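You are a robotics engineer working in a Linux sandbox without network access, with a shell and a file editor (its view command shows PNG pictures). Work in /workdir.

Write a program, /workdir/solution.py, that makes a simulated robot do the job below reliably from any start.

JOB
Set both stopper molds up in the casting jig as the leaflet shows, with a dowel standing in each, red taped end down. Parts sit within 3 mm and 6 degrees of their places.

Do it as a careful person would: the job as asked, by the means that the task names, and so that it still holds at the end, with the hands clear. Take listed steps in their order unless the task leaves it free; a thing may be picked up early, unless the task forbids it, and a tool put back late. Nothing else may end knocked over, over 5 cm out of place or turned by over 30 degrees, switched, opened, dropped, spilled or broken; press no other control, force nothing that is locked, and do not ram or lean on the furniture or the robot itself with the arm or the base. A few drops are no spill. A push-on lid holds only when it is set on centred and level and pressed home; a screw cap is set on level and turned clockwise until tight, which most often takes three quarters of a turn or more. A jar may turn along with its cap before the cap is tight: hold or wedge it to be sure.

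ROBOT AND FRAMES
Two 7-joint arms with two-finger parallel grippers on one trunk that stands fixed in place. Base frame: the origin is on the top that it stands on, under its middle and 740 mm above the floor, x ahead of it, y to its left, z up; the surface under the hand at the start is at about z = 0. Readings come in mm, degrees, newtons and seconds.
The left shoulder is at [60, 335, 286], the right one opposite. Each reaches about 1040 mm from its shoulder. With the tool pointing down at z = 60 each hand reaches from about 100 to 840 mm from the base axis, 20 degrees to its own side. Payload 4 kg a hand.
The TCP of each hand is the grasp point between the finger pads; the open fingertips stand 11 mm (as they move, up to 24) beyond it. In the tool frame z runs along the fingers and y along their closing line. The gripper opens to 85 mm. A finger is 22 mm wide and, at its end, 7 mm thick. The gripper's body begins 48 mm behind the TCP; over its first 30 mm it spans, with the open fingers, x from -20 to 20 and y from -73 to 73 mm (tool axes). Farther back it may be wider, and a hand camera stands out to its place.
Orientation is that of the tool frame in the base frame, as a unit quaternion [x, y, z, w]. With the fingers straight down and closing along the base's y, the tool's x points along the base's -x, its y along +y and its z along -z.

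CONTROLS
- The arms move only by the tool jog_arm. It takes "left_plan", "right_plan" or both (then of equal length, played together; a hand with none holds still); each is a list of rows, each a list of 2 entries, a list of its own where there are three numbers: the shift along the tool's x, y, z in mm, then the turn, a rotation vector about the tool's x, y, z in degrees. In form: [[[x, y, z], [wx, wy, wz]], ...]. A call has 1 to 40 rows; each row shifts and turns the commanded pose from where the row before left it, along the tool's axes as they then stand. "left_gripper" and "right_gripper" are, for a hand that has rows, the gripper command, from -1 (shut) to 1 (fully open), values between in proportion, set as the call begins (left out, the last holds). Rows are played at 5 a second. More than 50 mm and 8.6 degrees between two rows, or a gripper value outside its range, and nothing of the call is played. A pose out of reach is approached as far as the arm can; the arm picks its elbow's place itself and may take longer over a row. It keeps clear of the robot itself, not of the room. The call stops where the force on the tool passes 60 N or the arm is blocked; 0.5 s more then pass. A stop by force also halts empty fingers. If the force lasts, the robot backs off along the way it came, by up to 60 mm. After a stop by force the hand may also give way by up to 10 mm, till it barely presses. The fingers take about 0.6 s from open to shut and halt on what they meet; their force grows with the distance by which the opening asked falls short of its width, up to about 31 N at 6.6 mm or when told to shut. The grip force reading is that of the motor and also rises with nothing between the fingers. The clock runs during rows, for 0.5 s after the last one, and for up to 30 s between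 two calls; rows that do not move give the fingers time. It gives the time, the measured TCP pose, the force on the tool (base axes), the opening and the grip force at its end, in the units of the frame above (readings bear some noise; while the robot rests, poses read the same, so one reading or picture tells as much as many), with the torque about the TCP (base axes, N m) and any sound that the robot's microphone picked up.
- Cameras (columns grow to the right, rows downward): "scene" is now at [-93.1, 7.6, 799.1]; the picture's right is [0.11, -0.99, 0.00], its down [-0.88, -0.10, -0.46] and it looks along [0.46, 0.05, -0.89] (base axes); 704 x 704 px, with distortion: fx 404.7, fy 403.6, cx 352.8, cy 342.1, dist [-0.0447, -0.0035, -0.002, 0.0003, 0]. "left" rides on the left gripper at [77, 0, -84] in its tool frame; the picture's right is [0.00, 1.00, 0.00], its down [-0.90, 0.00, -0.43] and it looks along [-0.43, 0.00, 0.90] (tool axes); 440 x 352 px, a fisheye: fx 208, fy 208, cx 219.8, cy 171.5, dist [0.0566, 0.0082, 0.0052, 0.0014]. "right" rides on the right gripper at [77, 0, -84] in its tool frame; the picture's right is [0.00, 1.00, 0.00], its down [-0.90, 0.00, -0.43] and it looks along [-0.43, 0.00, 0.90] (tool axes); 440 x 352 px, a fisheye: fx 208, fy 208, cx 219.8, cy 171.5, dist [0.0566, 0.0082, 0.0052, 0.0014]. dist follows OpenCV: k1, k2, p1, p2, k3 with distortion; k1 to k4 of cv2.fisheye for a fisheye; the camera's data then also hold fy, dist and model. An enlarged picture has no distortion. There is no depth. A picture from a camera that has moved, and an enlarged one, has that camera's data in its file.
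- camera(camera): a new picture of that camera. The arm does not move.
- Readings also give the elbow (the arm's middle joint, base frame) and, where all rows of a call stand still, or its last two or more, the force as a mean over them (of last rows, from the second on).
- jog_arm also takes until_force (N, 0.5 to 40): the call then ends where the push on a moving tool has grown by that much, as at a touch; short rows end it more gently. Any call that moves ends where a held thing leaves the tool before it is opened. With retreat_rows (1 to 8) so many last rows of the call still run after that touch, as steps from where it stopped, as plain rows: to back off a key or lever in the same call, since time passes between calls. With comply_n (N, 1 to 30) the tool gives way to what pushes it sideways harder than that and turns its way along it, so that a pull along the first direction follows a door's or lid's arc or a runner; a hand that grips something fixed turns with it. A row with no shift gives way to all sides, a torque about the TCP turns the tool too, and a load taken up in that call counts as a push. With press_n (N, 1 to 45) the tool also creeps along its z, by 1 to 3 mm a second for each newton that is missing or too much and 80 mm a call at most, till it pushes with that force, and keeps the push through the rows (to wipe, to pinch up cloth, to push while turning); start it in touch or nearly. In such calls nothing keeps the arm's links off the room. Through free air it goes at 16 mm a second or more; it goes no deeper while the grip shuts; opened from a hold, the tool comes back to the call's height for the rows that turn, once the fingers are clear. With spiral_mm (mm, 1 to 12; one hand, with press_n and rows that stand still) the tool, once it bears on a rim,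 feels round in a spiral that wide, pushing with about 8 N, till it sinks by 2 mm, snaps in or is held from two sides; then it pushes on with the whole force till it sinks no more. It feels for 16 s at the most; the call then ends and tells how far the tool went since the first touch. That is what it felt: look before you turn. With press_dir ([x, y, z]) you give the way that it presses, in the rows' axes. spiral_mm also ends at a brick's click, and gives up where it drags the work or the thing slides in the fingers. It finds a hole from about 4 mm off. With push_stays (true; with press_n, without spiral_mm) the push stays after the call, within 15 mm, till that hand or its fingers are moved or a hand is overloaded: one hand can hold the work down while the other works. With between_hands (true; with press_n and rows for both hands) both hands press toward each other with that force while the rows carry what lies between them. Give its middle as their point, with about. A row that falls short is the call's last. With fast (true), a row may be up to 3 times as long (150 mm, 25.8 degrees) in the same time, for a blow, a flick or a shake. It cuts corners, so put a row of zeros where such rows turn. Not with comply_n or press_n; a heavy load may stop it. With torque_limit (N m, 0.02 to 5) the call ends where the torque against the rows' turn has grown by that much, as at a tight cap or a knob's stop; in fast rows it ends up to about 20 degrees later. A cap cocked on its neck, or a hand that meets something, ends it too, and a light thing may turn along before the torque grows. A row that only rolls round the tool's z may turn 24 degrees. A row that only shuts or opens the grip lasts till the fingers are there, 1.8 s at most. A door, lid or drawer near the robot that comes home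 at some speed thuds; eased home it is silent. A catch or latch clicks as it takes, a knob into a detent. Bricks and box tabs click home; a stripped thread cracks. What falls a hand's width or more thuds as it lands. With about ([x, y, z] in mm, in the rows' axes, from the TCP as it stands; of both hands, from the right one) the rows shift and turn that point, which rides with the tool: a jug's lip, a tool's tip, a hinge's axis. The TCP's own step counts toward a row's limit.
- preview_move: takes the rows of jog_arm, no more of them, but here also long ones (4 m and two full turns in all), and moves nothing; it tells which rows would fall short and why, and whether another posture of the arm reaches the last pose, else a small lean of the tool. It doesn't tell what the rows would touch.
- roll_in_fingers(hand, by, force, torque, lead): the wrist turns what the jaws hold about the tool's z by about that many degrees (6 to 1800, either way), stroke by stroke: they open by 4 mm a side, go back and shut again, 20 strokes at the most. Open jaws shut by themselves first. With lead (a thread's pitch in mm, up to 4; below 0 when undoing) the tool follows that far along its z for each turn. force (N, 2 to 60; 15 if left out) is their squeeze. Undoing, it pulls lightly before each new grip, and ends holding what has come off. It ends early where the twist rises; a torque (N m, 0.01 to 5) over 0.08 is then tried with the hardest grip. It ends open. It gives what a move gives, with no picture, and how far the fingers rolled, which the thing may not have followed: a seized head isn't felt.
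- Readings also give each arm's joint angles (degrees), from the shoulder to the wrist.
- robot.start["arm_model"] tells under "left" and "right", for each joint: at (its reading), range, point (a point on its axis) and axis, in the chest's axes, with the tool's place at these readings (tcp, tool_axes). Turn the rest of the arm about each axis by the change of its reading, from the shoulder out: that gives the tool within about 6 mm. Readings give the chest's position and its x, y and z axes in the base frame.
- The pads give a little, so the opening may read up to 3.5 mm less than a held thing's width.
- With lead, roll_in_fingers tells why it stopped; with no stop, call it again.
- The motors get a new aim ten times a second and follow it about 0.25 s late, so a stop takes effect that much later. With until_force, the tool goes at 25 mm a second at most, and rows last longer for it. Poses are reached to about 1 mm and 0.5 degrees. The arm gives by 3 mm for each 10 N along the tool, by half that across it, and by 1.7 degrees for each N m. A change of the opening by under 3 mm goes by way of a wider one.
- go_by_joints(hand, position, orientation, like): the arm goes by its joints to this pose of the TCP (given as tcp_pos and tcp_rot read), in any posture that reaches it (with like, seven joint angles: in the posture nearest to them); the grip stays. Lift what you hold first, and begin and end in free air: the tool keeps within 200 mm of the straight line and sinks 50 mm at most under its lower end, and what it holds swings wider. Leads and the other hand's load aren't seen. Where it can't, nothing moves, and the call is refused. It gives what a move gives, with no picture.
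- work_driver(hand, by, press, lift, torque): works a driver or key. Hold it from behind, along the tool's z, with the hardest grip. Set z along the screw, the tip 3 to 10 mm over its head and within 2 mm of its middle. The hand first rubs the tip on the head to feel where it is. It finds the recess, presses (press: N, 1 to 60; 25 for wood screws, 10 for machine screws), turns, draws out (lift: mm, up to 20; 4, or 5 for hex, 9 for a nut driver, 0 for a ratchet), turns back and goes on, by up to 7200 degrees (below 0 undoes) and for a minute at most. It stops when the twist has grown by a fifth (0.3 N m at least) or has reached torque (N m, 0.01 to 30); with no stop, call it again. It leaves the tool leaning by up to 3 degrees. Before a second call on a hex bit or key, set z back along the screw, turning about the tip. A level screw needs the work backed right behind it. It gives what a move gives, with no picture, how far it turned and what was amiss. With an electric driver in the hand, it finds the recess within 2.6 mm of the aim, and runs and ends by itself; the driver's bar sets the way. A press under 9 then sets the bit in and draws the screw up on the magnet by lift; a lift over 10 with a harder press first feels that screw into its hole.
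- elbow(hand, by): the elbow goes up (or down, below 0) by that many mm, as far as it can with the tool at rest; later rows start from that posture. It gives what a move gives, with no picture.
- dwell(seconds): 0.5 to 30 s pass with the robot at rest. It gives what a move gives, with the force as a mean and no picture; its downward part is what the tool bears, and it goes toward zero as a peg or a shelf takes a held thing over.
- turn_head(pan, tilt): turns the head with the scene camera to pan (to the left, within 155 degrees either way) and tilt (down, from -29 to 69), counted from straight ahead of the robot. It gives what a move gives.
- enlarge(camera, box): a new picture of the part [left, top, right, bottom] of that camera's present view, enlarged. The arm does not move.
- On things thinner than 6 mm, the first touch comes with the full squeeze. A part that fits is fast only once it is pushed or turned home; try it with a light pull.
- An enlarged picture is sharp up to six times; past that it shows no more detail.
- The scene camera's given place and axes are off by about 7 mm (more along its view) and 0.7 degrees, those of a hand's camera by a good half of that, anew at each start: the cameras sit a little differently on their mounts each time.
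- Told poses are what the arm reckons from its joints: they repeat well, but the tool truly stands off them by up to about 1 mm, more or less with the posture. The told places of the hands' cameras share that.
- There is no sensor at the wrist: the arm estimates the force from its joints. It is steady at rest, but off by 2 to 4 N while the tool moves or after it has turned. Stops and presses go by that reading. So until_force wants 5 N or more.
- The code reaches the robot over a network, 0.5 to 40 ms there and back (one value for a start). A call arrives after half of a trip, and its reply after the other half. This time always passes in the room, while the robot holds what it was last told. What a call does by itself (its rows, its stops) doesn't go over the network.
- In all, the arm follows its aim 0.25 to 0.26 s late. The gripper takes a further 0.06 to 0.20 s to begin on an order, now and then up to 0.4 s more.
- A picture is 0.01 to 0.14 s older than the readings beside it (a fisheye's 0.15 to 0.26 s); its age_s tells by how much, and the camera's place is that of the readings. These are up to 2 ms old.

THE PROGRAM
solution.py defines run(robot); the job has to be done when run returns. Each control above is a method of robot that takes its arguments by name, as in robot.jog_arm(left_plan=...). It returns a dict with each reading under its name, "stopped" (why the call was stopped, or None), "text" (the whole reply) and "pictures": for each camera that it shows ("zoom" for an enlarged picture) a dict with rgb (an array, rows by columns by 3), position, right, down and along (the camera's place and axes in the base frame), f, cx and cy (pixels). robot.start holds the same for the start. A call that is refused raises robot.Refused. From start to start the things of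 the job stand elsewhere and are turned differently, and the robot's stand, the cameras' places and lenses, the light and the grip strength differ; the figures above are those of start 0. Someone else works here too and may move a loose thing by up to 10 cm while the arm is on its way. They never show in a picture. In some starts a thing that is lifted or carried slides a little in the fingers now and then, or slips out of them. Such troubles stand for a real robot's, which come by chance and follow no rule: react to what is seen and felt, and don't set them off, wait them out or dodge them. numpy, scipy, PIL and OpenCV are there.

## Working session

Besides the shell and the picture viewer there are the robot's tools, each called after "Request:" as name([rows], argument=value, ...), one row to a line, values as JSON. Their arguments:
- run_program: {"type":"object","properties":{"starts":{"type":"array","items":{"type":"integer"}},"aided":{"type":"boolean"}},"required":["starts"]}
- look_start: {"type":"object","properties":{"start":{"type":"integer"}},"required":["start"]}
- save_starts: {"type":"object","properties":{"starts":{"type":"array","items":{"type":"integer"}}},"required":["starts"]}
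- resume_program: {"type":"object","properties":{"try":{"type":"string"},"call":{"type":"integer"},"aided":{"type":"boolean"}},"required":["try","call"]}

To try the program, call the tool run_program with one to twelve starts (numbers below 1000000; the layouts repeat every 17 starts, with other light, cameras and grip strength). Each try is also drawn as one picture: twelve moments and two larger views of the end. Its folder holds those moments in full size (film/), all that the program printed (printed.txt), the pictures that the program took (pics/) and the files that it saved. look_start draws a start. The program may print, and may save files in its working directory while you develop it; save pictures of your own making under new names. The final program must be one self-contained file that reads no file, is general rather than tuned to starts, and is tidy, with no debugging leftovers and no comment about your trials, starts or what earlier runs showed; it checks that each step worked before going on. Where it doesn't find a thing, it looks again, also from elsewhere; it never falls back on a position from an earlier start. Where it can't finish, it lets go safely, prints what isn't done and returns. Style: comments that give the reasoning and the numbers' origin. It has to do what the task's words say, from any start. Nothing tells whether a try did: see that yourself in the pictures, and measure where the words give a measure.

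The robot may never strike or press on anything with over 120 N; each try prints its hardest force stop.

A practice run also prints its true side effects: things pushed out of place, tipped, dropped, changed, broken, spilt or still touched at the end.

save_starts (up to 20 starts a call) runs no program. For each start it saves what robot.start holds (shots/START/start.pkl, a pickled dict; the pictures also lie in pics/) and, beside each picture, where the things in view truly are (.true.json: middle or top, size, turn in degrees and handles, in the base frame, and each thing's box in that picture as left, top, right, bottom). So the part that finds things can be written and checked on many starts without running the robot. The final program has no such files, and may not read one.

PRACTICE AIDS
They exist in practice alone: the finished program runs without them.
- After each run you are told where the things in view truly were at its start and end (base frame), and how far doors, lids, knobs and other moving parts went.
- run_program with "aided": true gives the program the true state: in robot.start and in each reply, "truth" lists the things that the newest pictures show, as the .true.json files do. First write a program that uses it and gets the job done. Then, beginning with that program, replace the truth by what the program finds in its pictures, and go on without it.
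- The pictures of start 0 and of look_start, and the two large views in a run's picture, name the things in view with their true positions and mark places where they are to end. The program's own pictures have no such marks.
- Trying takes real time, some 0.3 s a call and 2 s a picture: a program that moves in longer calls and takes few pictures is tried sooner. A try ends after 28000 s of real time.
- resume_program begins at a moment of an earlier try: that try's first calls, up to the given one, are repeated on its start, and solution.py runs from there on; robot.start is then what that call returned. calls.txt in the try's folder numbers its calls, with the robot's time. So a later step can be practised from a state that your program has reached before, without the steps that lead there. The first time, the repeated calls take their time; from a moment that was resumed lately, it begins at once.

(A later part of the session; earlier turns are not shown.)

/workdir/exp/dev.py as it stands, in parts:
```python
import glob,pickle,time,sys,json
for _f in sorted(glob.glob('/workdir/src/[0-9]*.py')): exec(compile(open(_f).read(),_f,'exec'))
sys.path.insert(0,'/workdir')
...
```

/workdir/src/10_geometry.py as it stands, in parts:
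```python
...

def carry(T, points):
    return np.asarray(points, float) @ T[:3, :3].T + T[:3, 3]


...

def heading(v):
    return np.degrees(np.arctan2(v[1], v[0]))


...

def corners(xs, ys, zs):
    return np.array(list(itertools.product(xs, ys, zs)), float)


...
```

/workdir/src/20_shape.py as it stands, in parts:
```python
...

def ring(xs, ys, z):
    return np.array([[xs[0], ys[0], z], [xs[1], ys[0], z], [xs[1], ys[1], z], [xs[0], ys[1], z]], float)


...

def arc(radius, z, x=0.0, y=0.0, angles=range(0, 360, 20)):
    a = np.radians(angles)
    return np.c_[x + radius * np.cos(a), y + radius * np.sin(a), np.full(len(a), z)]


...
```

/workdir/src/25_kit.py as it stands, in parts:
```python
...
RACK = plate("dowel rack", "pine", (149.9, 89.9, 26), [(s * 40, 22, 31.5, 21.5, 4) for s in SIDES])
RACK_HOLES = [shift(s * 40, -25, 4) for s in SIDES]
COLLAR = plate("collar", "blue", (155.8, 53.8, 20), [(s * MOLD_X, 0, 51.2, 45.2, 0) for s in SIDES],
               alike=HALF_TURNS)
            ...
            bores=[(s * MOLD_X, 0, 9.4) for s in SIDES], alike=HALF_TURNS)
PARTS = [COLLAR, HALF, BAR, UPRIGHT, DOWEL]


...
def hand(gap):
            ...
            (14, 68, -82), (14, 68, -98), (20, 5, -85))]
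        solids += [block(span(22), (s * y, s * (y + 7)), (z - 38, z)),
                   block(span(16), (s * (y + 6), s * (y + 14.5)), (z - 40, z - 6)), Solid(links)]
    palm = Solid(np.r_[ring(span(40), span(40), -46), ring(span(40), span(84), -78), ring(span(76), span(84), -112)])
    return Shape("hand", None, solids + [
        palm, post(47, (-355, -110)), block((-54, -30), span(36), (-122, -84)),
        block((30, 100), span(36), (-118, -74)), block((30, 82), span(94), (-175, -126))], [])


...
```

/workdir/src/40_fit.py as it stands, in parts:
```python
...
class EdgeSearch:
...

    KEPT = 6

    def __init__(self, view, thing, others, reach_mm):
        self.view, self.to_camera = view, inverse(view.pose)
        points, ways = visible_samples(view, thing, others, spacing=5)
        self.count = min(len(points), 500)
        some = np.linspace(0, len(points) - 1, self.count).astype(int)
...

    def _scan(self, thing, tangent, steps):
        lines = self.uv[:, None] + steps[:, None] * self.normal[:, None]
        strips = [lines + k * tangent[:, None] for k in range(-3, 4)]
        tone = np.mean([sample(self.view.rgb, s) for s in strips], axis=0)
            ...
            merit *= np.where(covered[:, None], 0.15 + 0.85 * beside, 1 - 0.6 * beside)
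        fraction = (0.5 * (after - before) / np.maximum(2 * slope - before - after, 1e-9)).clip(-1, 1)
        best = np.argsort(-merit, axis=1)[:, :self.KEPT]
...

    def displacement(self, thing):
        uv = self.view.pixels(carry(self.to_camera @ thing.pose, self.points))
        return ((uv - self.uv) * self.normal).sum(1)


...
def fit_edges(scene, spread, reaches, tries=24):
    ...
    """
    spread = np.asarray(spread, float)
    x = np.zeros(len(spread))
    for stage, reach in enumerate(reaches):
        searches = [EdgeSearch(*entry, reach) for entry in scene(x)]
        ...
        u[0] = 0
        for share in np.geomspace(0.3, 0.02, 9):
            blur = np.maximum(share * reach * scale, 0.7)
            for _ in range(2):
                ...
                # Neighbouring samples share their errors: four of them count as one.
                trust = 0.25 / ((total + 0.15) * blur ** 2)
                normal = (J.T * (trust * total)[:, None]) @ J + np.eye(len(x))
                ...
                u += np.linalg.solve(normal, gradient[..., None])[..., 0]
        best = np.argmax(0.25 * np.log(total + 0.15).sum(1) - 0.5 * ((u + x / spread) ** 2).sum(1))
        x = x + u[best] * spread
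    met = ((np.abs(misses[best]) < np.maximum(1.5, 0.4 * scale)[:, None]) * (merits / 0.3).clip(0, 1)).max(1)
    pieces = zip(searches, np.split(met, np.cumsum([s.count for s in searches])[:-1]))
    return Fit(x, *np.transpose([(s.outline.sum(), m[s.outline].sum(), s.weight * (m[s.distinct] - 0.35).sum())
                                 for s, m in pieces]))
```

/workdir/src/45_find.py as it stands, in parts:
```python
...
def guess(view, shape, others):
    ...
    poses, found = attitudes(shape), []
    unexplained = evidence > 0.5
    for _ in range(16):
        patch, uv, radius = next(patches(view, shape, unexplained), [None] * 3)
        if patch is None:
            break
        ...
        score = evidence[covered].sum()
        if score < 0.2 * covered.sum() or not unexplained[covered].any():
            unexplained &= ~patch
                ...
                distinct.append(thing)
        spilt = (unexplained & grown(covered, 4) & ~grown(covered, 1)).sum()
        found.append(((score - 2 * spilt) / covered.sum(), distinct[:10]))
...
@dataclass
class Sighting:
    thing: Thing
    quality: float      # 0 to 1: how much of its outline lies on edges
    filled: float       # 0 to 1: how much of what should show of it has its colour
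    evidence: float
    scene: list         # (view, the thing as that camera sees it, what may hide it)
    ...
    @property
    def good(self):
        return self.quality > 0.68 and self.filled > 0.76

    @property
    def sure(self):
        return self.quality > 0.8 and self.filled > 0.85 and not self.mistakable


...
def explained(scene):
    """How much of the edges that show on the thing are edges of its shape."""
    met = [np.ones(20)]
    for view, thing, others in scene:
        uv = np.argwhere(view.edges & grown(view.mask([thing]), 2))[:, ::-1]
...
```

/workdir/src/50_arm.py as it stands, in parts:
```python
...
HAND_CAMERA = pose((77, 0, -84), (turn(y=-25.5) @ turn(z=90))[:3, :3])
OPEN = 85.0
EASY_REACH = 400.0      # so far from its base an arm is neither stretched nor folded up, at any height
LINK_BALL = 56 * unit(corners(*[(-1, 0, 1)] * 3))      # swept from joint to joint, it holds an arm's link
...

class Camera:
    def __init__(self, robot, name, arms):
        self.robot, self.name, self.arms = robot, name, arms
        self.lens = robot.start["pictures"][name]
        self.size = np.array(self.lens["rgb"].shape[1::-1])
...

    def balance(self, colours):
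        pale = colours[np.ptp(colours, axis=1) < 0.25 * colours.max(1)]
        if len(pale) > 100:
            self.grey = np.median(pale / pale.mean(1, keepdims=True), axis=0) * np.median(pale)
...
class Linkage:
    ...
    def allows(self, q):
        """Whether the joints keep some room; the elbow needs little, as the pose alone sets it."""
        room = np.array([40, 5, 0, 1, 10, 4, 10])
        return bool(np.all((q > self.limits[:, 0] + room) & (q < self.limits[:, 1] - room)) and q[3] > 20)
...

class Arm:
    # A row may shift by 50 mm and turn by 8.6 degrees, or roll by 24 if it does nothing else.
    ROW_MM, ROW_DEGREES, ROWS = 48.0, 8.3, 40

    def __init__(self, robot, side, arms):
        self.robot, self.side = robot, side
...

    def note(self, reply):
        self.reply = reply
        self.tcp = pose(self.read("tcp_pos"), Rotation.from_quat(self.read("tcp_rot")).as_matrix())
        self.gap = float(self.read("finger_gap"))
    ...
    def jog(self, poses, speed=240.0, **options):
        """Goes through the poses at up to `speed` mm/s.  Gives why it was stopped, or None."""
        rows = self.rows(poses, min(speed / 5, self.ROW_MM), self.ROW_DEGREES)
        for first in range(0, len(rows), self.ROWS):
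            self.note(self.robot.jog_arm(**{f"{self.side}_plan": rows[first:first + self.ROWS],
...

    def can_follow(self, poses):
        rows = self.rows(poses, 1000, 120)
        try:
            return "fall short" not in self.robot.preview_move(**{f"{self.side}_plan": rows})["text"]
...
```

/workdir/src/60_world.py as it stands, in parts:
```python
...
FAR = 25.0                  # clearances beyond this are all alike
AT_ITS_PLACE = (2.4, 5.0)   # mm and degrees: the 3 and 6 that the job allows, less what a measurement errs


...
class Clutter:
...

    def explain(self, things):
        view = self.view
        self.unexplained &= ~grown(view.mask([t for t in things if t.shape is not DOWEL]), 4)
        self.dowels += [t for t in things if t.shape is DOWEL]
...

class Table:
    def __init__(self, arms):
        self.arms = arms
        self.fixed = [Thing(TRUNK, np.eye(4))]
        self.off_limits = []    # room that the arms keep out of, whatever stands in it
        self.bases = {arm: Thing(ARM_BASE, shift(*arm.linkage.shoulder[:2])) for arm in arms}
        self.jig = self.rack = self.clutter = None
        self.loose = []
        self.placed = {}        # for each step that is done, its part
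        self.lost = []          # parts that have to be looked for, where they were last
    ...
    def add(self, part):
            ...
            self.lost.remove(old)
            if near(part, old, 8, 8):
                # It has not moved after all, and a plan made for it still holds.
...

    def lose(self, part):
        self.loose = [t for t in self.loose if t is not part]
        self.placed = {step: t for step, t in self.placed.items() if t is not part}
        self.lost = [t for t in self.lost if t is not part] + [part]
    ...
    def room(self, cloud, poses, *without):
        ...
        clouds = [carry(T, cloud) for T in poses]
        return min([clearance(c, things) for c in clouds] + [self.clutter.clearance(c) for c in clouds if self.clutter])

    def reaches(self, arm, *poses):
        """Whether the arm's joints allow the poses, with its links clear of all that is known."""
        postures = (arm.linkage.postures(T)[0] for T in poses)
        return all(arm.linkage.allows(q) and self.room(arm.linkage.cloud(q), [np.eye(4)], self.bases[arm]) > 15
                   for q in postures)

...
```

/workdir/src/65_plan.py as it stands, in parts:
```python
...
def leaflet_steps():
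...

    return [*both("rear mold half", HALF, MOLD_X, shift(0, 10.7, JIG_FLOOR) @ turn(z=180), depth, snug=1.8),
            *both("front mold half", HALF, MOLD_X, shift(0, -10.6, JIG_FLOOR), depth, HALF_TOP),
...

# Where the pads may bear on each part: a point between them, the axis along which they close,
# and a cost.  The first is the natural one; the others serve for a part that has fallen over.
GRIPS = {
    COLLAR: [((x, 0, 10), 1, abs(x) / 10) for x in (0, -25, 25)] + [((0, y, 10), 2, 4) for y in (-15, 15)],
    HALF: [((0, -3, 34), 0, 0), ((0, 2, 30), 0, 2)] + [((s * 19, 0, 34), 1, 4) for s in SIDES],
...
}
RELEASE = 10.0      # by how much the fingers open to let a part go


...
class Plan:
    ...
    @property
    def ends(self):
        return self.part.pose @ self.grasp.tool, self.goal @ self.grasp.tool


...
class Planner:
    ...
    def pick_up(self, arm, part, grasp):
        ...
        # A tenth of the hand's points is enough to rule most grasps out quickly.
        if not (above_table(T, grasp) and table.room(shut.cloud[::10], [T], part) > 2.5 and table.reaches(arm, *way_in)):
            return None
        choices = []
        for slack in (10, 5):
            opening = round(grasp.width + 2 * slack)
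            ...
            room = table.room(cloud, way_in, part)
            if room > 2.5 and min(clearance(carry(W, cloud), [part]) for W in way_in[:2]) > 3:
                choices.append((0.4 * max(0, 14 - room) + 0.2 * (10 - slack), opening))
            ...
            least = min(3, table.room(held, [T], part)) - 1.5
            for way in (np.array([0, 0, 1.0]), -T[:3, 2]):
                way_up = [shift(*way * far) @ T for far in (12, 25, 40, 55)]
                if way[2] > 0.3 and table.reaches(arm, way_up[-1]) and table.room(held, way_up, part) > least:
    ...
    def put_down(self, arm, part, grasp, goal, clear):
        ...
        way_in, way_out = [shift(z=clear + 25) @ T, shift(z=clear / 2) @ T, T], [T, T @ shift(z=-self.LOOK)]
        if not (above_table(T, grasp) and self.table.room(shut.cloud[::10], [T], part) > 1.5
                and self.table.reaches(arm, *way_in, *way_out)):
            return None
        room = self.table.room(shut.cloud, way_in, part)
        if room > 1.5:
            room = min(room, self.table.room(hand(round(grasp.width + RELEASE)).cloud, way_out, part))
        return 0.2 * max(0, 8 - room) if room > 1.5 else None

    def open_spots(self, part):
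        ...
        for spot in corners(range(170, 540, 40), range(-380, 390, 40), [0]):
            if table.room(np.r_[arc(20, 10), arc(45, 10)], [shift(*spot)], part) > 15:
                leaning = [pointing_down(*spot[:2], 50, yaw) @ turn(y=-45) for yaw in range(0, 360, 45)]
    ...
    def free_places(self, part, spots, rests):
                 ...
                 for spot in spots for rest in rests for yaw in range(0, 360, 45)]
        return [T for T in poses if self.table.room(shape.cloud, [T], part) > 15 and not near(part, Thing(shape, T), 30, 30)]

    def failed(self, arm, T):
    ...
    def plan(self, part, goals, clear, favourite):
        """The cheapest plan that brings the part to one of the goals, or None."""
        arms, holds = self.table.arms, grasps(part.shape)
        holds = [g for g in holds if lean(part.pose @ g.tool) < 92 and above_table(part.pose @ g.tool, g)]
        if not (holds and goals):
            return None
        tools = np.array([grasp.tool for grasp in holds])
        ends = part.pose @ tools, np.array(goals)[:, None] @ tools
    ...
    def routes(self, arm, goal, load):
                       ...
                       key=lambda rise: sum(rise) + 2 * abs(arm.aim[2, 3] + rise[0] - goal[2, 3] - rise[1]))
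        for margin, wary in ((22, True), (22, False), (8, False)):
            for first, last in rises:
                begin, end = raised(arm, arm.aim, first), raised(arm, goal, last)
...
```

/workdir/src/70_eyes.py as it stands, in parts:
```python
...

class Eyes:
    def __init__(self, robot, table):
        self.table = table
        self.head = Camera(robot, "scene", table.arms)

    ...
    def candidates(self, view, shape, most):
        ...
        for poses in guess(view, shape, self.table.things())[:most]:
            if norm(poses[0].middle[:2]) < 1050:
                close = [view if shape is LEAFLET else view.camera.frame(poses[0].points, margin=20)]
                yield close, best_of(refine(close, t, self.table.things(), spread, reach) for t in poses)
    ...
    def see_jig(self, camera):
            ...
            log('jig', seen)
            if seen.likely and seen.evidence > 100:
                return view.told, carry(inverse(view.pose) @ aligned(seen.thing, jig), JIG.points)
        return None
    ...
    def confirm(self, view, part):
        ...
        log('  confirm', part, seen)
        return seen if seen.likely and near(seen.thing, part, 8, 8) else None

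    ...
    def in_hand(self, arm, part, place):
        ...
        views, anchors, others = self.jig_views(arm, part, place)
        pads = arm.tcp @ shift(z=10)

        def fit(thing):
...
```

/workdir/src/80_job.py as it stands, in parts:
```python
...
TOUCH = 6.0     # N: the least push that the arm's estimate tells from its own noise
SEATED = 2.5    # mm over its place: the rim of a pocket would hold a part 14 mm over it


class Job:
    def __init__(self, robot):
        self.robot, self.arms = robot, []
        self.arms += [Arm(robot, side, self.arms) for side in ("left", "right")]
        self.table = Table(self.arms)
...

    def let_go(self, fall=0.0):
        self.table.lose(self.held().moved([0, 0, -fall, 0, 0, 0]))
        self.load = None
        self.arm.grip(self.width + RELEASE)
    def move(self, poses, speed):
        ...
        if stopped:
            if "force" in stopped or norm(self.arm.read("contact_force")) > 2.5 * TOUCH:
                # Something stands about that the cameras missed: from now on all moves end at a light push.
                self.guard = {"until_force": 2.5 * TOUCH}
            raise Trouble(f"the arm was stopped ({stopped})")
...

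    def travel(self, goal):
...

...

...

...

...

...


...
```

View /tmp/a.png

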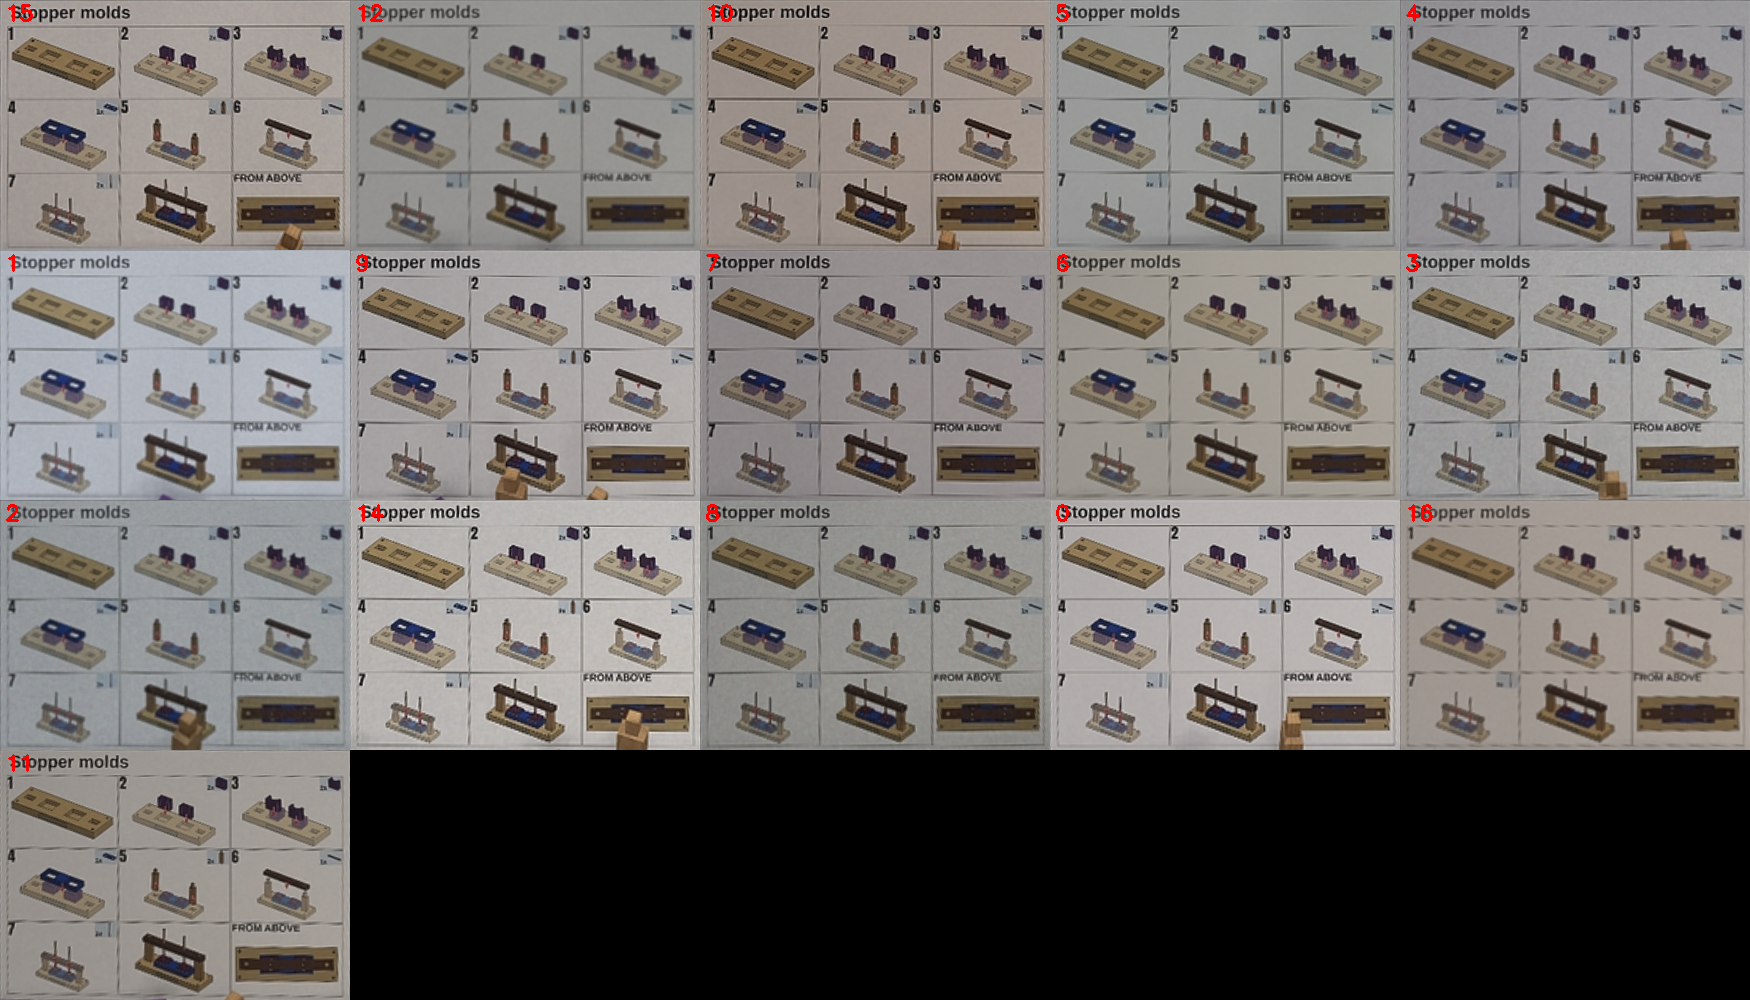

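```bash
cd /workdir && cp -r src /tmp/src_before_tidy && cat > src/00_head.py <<'EOF'
"""Sets two stopper molds up in the casting jig.

The leaflet's order is: both rear mold halves, both front halves, the collar, both uprights, the
bridge bar, and both dowels with their taped ends down.

The parts have about a millimetre of play, and the cameras' told places are off by several.  So
the cameras are first calibrated on the jig, and things are measured by fitting their known edges
to enlarged pictures.  For each step one hand then

  - looks at the part on its way in, takes it, and checks the width between its fingers,
  - measures the part against the jig just above its place, since it may have slid in the fingers,
  - lowers it by touch, lets go only once it is at full depth, and looks whether it sits right.

A part that was moved or has fallen is looked for with the head, then with the hands from several
sides; where it lies awkwardly it is set down anew, or drawn into the open, first.  In the end the
arms go aside and the head checks on all parts.

The file goes from the general to the particular: geometry, shapes, pictures, the robot, what is
known of the table, plans, looking, and last the job itself with run().
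"""
import collections
import contextlib
import functools
import itertools
from dataclasses import dataclass

import cv2
import numpy as np
from numpy.linalg import norm
from scipy import ndimage
from scipy.optimize import least_squares
from scipy.spatial import ConvexHull, cKDTree
from scipy.spatial.transform import Rotation


EOF
cat > /tmp/e.py <<'EOF'
import sys; sys.path.insert(0,'/workdir'); from sub import *
f='src/10_geometry.py'
sub(f,'''def carry(T, points):
''','''def carry(T, points):
    """Points given in the frame T, in the frame in which T is given."""
''')
sub(f,'''def heading(v):
''','''def heading(v):
    """The vector's direction as seen from above."""
''')
sub(f,'''def corners(xs, ys, zs):
''','''def corners(xs, ys, zs):
    """All points that can be made of these coordinates: the corners of a box, or a grid."""
''')
f='src/20_shape.py'
sub(f,'''def ring(xs, ys, z):
''','''def ring(xs, ys, z):
    """The corners of a level rectangle, in their order round it."""
''')
sub(f,'''def arc(radius, z, x=0.0, y=0.0, angles=range(0, 360, 20)):
''','''def arc(radius, z, x=0.0, y=0.0, angles=range(0, 360, 20)):
    """Points on a level circle."""
''')
f='src/25_kit.py'
sub(f,'''RACK_HOLES = [shift(s * 40, -25, 4) for s in SIDES]
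''','''RACK_HOLES = [shift(s * 40, -25, 4) for s in SIDES]      # the floors of its two bores
''')
sub(f,'''PARTS = [COLLAR, HALF, BAR, UPRIGHT, DOWEL]
''','''# They are looked for in this order, the plainest colours first: what is known cannot be mistaken.
PARTS = [COLLAR, HALF, BAR, UPRIGHT, DOWEL]
''')
sub(f,'''        solids += [block(span(22), (s * y, s * (y + 7)), (z - 38, z)),
                   block(span(16), (s * (y + 6), s * (y + 14.5)), (z - 40, z - 6)), Solid(links)]
    palm = Solid(np.r_[ring(span(40), span(40), -46), ring(span(40), span(84), -78), ring(span(76), span(84), -112)])
    return Shape("hand", None, solids + [
        palm, post(47, (-355, -110)), block((-54, -30), span(36), (-122, -84)),
        block((30, 100), span(36), (-118, -74)), block((30, 82), span(94), (-175, -126))], [])
''','''        pad = block(span(22), (s * y, s * (y + 7)), (z - 38, z))
        backing = block(span(16), (s * (y + 6), s * (y + 14.5)), (z - 40, z - 6))
        solids += [pad, backing, Solid(links)]
    palm = Solid(np.r_[ring(span(40), span(40), -46), ring(span(40), span(84), -78), ring(span(76), span(84), -112)])
    wrist = [post(47, (-355, -110)), block((-54, -30), span(36), (-122, -84))]
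    camera = [block((30, 100), span(36), (-118, -74)), block((30, 82), span(94), (-175, -126))]
    return Shape("hand", None, solids + [palm] + wrist + camera, [])
''')
f='src/40_fit.py'
sub(f,'''    KEPT = 6

''','''    KEPT = 6        # edges for each sample: its own, and those of chamfers, shadows and neighbours
    MOST = 500      # samples for one thing: more would only cost time

''')
sub(f,'min(len(points), 500)','min(len(points), self.MOST)')
sub(f,'''    def _scan(self, thing, tangent, steps):
        lines =''','''    def _scan(self, thing, tangent, steps):
        # Each line across an edge is the mean of seven side by side, which evens out the grain.
        lines =''')
sub(f,'''        fraction = (0.5''','''        # A parabola through three slopes places the edge between pixels.
        fraction = (0.5''')
sub(f,'''    def displacement(self, thing):
''','''    def displacement(self, thing):
        """By how many pixels each sample moves across its edge when the thing takes that pose."""
''')
sub(f,'''    spread = np.asarray(spread, float)
    x = np.zeros(len(spread))
''','''    # Some edges do not show, so a sample without one still has this merit.  In a busy picture
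    # about a third of the samples meet some edge wherever they lie.
    no_edge, by_chance = 0.15, 0.35
    spread = np.asarray(spread, float)
    x = np.zeros(len(spread))
''')
sub(f,'((total + 0.15) * blur ** 2)','((total + no_edge) * blur ** 2)')
sub(f,'np.log(total + 0.15)','np.log(total + no_edge)')
sub(f,'(m[s.distinct] - 0.35).sum())','(m[s.distinct] - by_chance).sum())')
sub(f,'''        for share in np.geomspace(0.3, 0.02, 9):
''','''        # At first all edges within reach pull on a sample, in the end only the nearest.
        for share in np.geomspace(0.3, 0.02, 9):
''')
sub(f,'''    met = ((np.abs(misses''','''    # An edge is met within the picture's blur (1.5 pixels), or twice the error of the measured sizes.
    met = ((np.abs(misses''')
f='src/45_find.py'
sub(f,'''    unexplained = evidence > 0.5
    for _ in range(16):
''','''    unexplained = evidence > 0.5
    # Enough rounds for four parts of one colour, and for a dozen patches that only resemble it.
    for _ in range(16):
''')
sub(f,'''        if score < 0.2 * covered.sum() or''','''        # A mean of 0.2 says that three fifths of the outline are filled with the colour.
        if score < 0.2 * covered.sum() or''')
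sub(f,'''        spilt = (unex''','''        # Colour just outside the outline speaks for some larger thing.
        spilt = (unex''')
sub(f,'''class Sighting:
    thing: Thing
''','''class Sighting:
    """A thing as fitted to pictures.  In plain view a right fit has a quality and a filling of over
    0.9, and a chance fit a quality of about a third; the three verdicts lie evenly between."""
    thing: Thing
''')
sub(f,'''    def good(self):
''','''    def good(self):
        """Enough to reach for it."""
''')
sub(f,'''    def sure(self):
''','''    def sure(self):
        """Enough for a thing that was not expected there, from one picture alone."""
''')
sub(f,'''    met = [np.ones(20)]
''','''    # Twenty pixels are granted beforehand, so that a few stray ones do not decide.
    met = [np.ones(20)]
''')
f='src/50_arm.py'
sub(f,'''class Camera:
    def __init__''','''class Camera:
    """Takes enlarged pictures of places in the room, and knows its own error and colour cast."""

    def __init__''')
sub(f,'''    def balance(self, colours):
''','''    def balance(self, colours):
        """Takes the middle one of the pale colours for that of the grey table."""
''')
sub(f,'''        """Whether the joints keep some room; the elbow needs little, as the pose alone sets it."""
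''','''        """Whether the joints keep room for the elbow's drift, which turns the first joint the most
        and the elbow's own not at all.  Nearly straight, the arm would follow rows badly."""
''')
sub(f,'''class Arm:
    # A row may shift by 50 mm and turn by 8.6 degrees, or roll by 24 if it does nothing else.
''','''class Arm:
    """Moves one hand through poses given in the base frame."""

    # Just within the robot's limits of 50 mm and 8.6 degrees for a row, and 40 rows for a call.
''')
sub(f,'''    def note(self, reply):
''','''    def note(self, reply):
        """Takes the readings from the robot's reply."""
''')
sub(f,'''        rows = self.rows(poses, min(speed / 5, self.ROW_MM), self.ROW_DEGREES)
''','''        rows = self.rows(poses, min(speed / self.ROWS_A_SECOND, self.ROW_MM), self.ROW_DEGREES)
''')
sub(f,'''48.0, 8.3, 40
''','''48.0, 8.3, 40
    ROWS_A_SECOND = 5
''')
sub(f,'''    def can_follow(self, poses):
''','''    def can_follow(self, poses):
        """Asks the robot, which knows the arm's present posture; a preview takes long rows."""
''')
f='src/60_world.py'
sub(f,'''class Table:
    def __init__(self, arms):
        self.arms = arms
        self.fixed = [Thing(TRUNK, np.eye(4))]
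''','''class Table:
    """Where all things were last seen."""

    def __init__(self, arms):
        self.arms = arms
        self.fixed = [Thing(TRUNK, np.eye(4))]
''')
sub(f,'''        self.loose = []
        self.placed''','''        self.loose = []         # parts that lie about
        self.placed''')
sub(f,'''    def explain(self, things):
''','''    def explain(self, things):
        """Takes these things out of the clutter."""
''')
sub(f,'''    def lose(self, part):
''','''    def lose(self, part):
        """Takes note that the part is no longer known to be where it was."""
''')
sub(f,'''AT_ITS_PLACE = (2.4, 5.0)   # mm and degrees: the 3 and 6 that the job allows, less what a measurement errs
''','''WELL_CLEAR = 15.0           # about twice what the head's camera errs by on a far thing
AT_ITS_PLACE = (2.4, 5.0)   # mm and degrees: the 3 and 6 that the job allows, less what a measurement errs
UNMOVED = (8.0, 8.0)        # mm and degrees: so far two sightings may differ, and open fingers still get round
''')
sub(f,'near(part, old, 8, 8)','near(part, old, *UNMOVED)')
sub(f,'''        return all(arm.linkage.allows(q) and self.room(arm.linkage.cloud(q), [np.eye(4)], self.bases[arm]) > 15
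                   for q in postures)''','''        return all(arm.linkage.allows(q)
                   and self.room(arm.linkage.cloud(q), [np.eye(4)], self.bases[arm]) > WELL_CLEAR for q in postures)''')
sub(f,'''        return min([clearance(c, things) for c in clouds] + [self.clutter.clearance(c) for c in clouds if self.clutter])
''','''        return min([clearance(c, things) for c in clouds]
                   + [self.clutter.clearance(c) for c in clouds if self.clutter])
''')
f='src/65_plan.py'
sub(f,'''    return [*both("rear mold half"''','''    # A half is 21.8 mm thick in a pocket of 45.1.  The rear one goes in with room behind it, and is
    # then pushed back by a little more than that room; the front one aims at the middle of what is left.
    return [*both("rear mold half"''')
sub(f,'''# Where the pads may bear on each part: a point between them, the axis along which they close,
# and a cost.  The first is the natural one; the others serve for a part that has fallen over.
''','''# Where the pads may bear on each part: a point between them, the axis along which they close,
# and a cost.  The first is the natural one; the others serve for a part that has fallen over.
# Costs only rank the choices: 1 is about as bad as leaning the hand by 15 degrees.
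''')
sub(f,'''RELEASE = 10.0      # by how much the fingers open to let a part go
''','''RELEASE = 10.0      # by how much the fingers open to let a part go: the pads' give of 3.5 mm, and room
# The least room for the hand: round loose things, whose places are known to about 2 mm, and at
# the jig, where they are known to 1 mm.
ROOM_TO_PICK, ROOM_TO_PUT = 2.5, 1.5
''')
sub(f,'''    def ends(self):
''','''    def ends(self):
        """The tool's poses where it takes the part and where it leaves it."""
''')
sub(f,'''        if not (above_table(T, grasp) and table.room(shut.cloud[::10], [T], part) > 2.5 and table.reaches(arm, *way_in)):
            return None
        choices = []
''','''        if not (above_table(T, grasp) and table.room(shut.cloud[::10], [T], part) > ROOM_TO_PICK
                and table.reaches(arm, *way_in)):
            return None
        choices = []
        # The fingers open 10 mm wider on each side than the part, or 5 where a neighbour is close.
''')
sub(f,'if room > 2.5 and min','if room > ROOM_TO_PICK and min')
sub(f,'''            for way in (np.array([0, 0, 1.0]), -T[:3, 2]):
''','''            # Straight up, or else back along the fingers, as from under the trunk's bracket.
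            for way in (np.array([0, 0, 1.0]), -T[:3, 2]):
''')
sub(f,'[T], part) > 1.5\n','[T], part) > ROOM_TO_PUT\n')
sub(f,'        if room > 1.5:\n','        if room > ROOM_TO_PUT:\n')
sub(f,'if room > 1.5 else None','if room > ROOM_TO_PUT else None')
sub(f,'[shift(*spot)], part) > 15:','[shift(*spot)], part) > WELL_CLEAR:')
sub(f,'''        return [T for T in poses if self.table.room(shape.cloud, [T], part) > 15 and not near(part, Thing(shape, T), 30, 30)]
''','''        return [T for T in poses if self.table.room(shape.cloud, [T], part) > WELL_CLEAR
                and not near(part, Thing(shape, T), 30, 30)]
''')
sub(f,'''        """The cheapest plan that brings the part to one of the goals, or None."""
        arms, holds = self.table.arms, grasps(part.shape)
''','''        """The cheapest plan that brings the part to one of the goals, or None.

        The hand may lean as far as level.  A grasp that has gone wrong twice is left out.
        """
        arms, holds = self.table.arms, grasps(part.shape)
''')
sub(f,'''        for margin, wary in ((22, True), (22, False), (8, False)):
''','''        # 22 mm leave room for a load that slides down, and for the corners that the arm cuts.
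        for margin, wary in ((22, True), (22, False), (8, False)):
''')
f='src/70_eyes.py'
sub(f,'''class Eyes:
    def __init__''','''class Eyes:
    """Takes pictures, but moves nothing, and enters what they show on the table."""

    def __init__''')
sub(f,'near(seen.thing, part, 8, 8)','near(seen.thing, part, *UNMOVED)')
sub(f,'''            if norm(poses[0].middle[:2]) < 1050:
''','''            if norm(poses[0].middle[:2]) < FULL_REACH:
''')
sub('src/50_arm.py','''OPEN = 85.0
''','''OPEN = 85.0             # the gripper's widest opening
FULL_REACH = 1050.0     # the 1040 mm of the robot's description, rounded up
''')
sub(f,'''            if seen.likely and seen.evidence > 100:
''','''            # That much evidence takes most of the jig's outline, not just one corner of it.
            if seen.likely and seen.evidence > 100:
''')
sub(f,'''        pads = arm.tcp @ shift(z=10)
''','''        # It tips about the middle of what the pads hold, some 10 mm beyond the TCP.
        pads = arm.tcp @ shift(z=10)
''')
f='src/80_job.py'
sub(f,'''SEATED = 2.5    # mm over its place: the rim of a pocket would hold a part 14 mm over it
''','''KNOCK = 15.0    # N: more than that estimate ever errs by, even in a fast move
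SEATED = 2.5    # mm over its place: the rim of a pocket would hold a part 14 mm over it
TRIES = 20      # for one step: a fallen part may take a drag, two new holds and a search for each
''')
sub(f,'''class Job:
    def __init__''','''class Job:
    """Does the steps with one arm at a time; the other waits out at its side."""

    def __init__''')
sub(f,'''norm(self.arm.read("contact_force")) > 2.5 * TOUCH''','''norm(self.arm.read("contact_force")) > KNOCK''')
sub(f,'''{"until_force": 2.5 * TOUCH}''','''{"until_force": KNOCK}''')
sub(f,'tries[step] > 20','tries[step] > TRIES')
sub(f,'''    def let_go(self, fall=0.0):
''','''    def let_go(self, fall=0.0):
        """Opens the fingers.  The part, so much lower, counts as lost until it is seen again."""
''')
sub(f,'''    def travel(self, goal):
''','''    def travel(self, goal):
        """Brings the hand to the goal through free air: at the rows' full speed, or two thirds with a load."""
''')
sub(f,'''    def prepare(self):
        table, eyes = self.table, self.eyes
        for arm in self.arms:
            self.park(arm)
''','''    def prepare(self):
        """Finds the jig, calibrates all three cameras on it, and finds everything else."""
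        table, eyes = self.table, self.eyes
        for arm in self.arms:
            self.park(arm)
        # At this tilt the head sees the table from the trunk's foot to the wall.
''')
sub(f,'''                if misfit < 1.2:
''','''                # The arm itself is true to about 1 mm.
                if misfit < 1.2:
''')
sub(f,'''        for spot in corners((90, 480, 290), (140, -140, -430, 430), [0]):
''','''        # Each picture takes in 220 mm round its spot, so these twelve overlap.
        for spot in corners((90, 480, 290), (140, -140, -430, 430), [0]):
''')
sub(f,'''            T = pointing_down(*spot[:2], 235, yaw * arm.outward) @ shift(x=out)
''','''            # The fingertips stay 40 mm above a standing dowel.
            T = pointing_down(*spot[:2], 235, yaw * arm.outward) @ shift(x=out)
''')
sub(f,'self.table.room(hand(OPEN).cloud, [T]) > 15','self.table.room(hand(OPEN).cloud, [T]) > WELL_CLEAR')
sub(f,'''            new_side = all(''','''            # From 300 mm up, 110 mm between two views make 20 degrees: enough to tell heights.
            new_side = all(''')
sub(f,'there = self.still_there(part, 8, 8)','there = self.still_there(part, *UNMOVED)')
sub(f,'''        if not (self.still_there(part, 8, 8) and reach_in() and self.still_there(part, 4, 5) and close_on_it()):
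''','''        # Between the fingers the part has to be where the same camera saw it a moment ago.
        if not (self.still_there(part, *UNMOVED) and reach_in() and self.still_there(part, 4, 5) and close_on_it()):
''')
sub(f,'''            arm.grip(0)
            return as''','''            arm.grip(0)
            # The pads give by up to 3.5 mm.
            return as''')
sub(f,'''            if np.abs(error[:2]).max() < 0.3:
''','''            # The tightest fit, an upright in its slot, has 0.5 mm on each side.
            if np.abs(error[:2]).max() < 0.3:
''')
sub(f,'''        touched = self.feel(shift(z=height - self.height_over(place)) @ self.arm.aim, speed)
        log('lowered', height, touched, difference(place.pose, self.held().pose), self.arm.read('joint angles').round())
        return touched
''','''        return self.feel(shift(z=height - self.height_over(place)) @ self.arm.aim, speed)
''')
sub(f,'''        """Feels round for the opening with a part that has caught on an edge."""
''','''        """Feels round for the opening with a part that has caught on an edge, as far as a measurement errs."""
''')
sub(f,'''            if slid is None or slid > 8 or self.feel''','''            # After a large slide the part is first set straight, and then measured again.
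            if slid is None or slid > 8 or self.feel''')
sub(f,'''            self.lower(place, -4, 10 if step.entry < 50 else 20)
''','''            # The arm gives by 2 mm before it feels the floor, so the aim lies twice that below it.
            self.lower(place, -4, 10 if step.entry < 50 else 20)
''')
sub(f,'''self.hold(), goal, 15) is not None''','''self.hold(), goal, WELL_CLEAR) is not None''')
sub(f,'''planner.free_places(part, spots, rests), 15, self.arm)''','''planner.free_places(part, spots, rests), WELL_CLEAR, self.arm)''')
sub(f,'''    def attempt(self, step):
''','''    def attempt(self, step):
        """Moves one part toward that step; if there is no way to, only after a thorough new look."""
''')
sub(f,'''            except Trouble as trouble:
''','''            except (Trouble, self.robot.Refused) as trouble:
''')
sub(f,'''    def clear_hands(self):
        with contextlib.suppress(Trouble):
            if self.load:
                self.put_aside()
        with contextlib.suppress(Trouble):
''','''    def clear_hands(self):
        """Sets down whatever is still held, and takes the arm away from the table."""
        with contextlib.suppress(Trouble, self.robot.Refused):
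            if self.load:
                self.put_aside()
        with contextlib.suppress(Trouble, self.robot.Refused):
''')
EOF
python /tmp/e.py
cat > build.sh <<'EOF'
#!/bin/bash
# usage: build.sh [extra files...]; without extras the log lines are stripped
cd /workdir
if [ $# -eq 0 ]; then cat src/[0-9]*.py | grep -v -E '^\s*log\(' > solution.py; else cat src/[0-9]*.py "$@" > solution.py; fi
python -c "import ast;ast.parse(open('solution.py').read())"
EOF
cat >> exp/log.py <<'EOF'
_low = Job.lower
def _low2(self, place, height, speed):
    r = _low(self, place, height, speed); log('lowered', height, r, difference(place.pose, self.held().pose)); return r
Job.lower = _low2
EOF
./build.sh; awk 'length>120{print FILENAME": "FNR": "length}' solution.py; python -m pyflakes solution.py 2>&1 | head; grep -n "log(" solution.py; wc solution.py; tail -c 100 solution.py | od -c | tail -3
```

```text
python3.13: No module named pyflakes
464:        tone = cv2.GaussianBlur(120 * np.log(self.rgb / 40 + 1), (0, 0), 1.5)
661:        best = np.argmax(0.25 * np.log(total + no_edge).sum(1) - 0.5 * ((u + x / spread) ** 2).sum(1))
  2455  15690 122892 solution.py
0000120       a   t       t   h   e   i   r       p   l   a   c   e   s
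0000140   .   "   )  \n
0000144
```

```bash
cd /workdir && cat > /tmp/e.py <<'EOF'
import sys; sys.path.insert(0,'/workdir'); from sub import *
f='src/80_job.py'
sub(f,'''    except (Trouble, Impasse, robot.Refused) as reason:
        print(f"Stopping: {reason}.")
    finally:
        job.clear_hands()
''','''    except Exception as reason:
        # Whatever has stopped the job, the hands still have to be emptied and cleared.
        print(f"Stopping: {reason}.")
        log(_tb.format_exc())
    job.clear_hands()
''')
EOF
python /tmp/e.py
cat > exp/stage.py <<'EOF'


# ---- development only: lays parts in awkward attitudes before the work begins ----
_work = Job.work
def _work2(self):
    P, t = self.planner, self.table
    rng = np.random.default_rng(int(abs(self.robot.start['pictures']['scene']['f']) * 1000))
    def put(shape, R, up, which=None):
        for _ in range(3):
            try:
                if self.load: self.put_aside()
                if t.lost: self.survey()
                parts = sorted([x for x in t.loose if x.shape is shape], key=lambda x: x.pose[2, 2])
                for part in parts[:1] if which else parts:
                    rest = R @ shape.rests[0]; rest = shift(z=up - carry(rest, shape.points)[:, 2].min()) @ rest
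                    plan = P.plan(part, P.free_places(part, P.open_spots(part), [rest]), 15, self.arm)
                    if plan: break
                else: log('STAGE no plan', shape); return
                log('STAGE', plan); self.pick(plan)
                if up:
                    place = Thing(shape, plan.goal); self.travel(self.tool_for(place, 30)); self.feel(self.tool_for(place, 0)); self.release()
                else: self.set_down(plan.goal)
                self.survey(); return
            except Trouble as e: log('STAGE trouble', repr(e))
    put(BAR, turn(x=70), 16)
    put(COLLAR, turn(x=80), 20)
    put(HALF, turn(x=90), 0); put(HALF, turn(x=180), 0, 1)
    log('STAGED', t.loose); P.failures.clear()
    k = rng.random()
    if k < 0.3: self.guard = {"until_force": KNOCK}; log('STAGE guard')
    elif k < 0.6:
        log('STAGE piecewise'); _cf = Arm.can_follow
        Arm.can_follow = lambda s, poses: len(poses) == 1 and _cf(s, poses)
    _work(self)
Job.work = _work2
EOF
./build.sh exp/log.py exp/stage.py; python exp/t_plan.py 0 15
```

```text
0 l4 r1 r2 l2 l1 l1 r3 r0 r0 r0 6s
15 r8(w22 15/15) r7(w50 15/15) r1 l6(w50 15/15) l2 r1 r3 l1 r1 r0 12s
```

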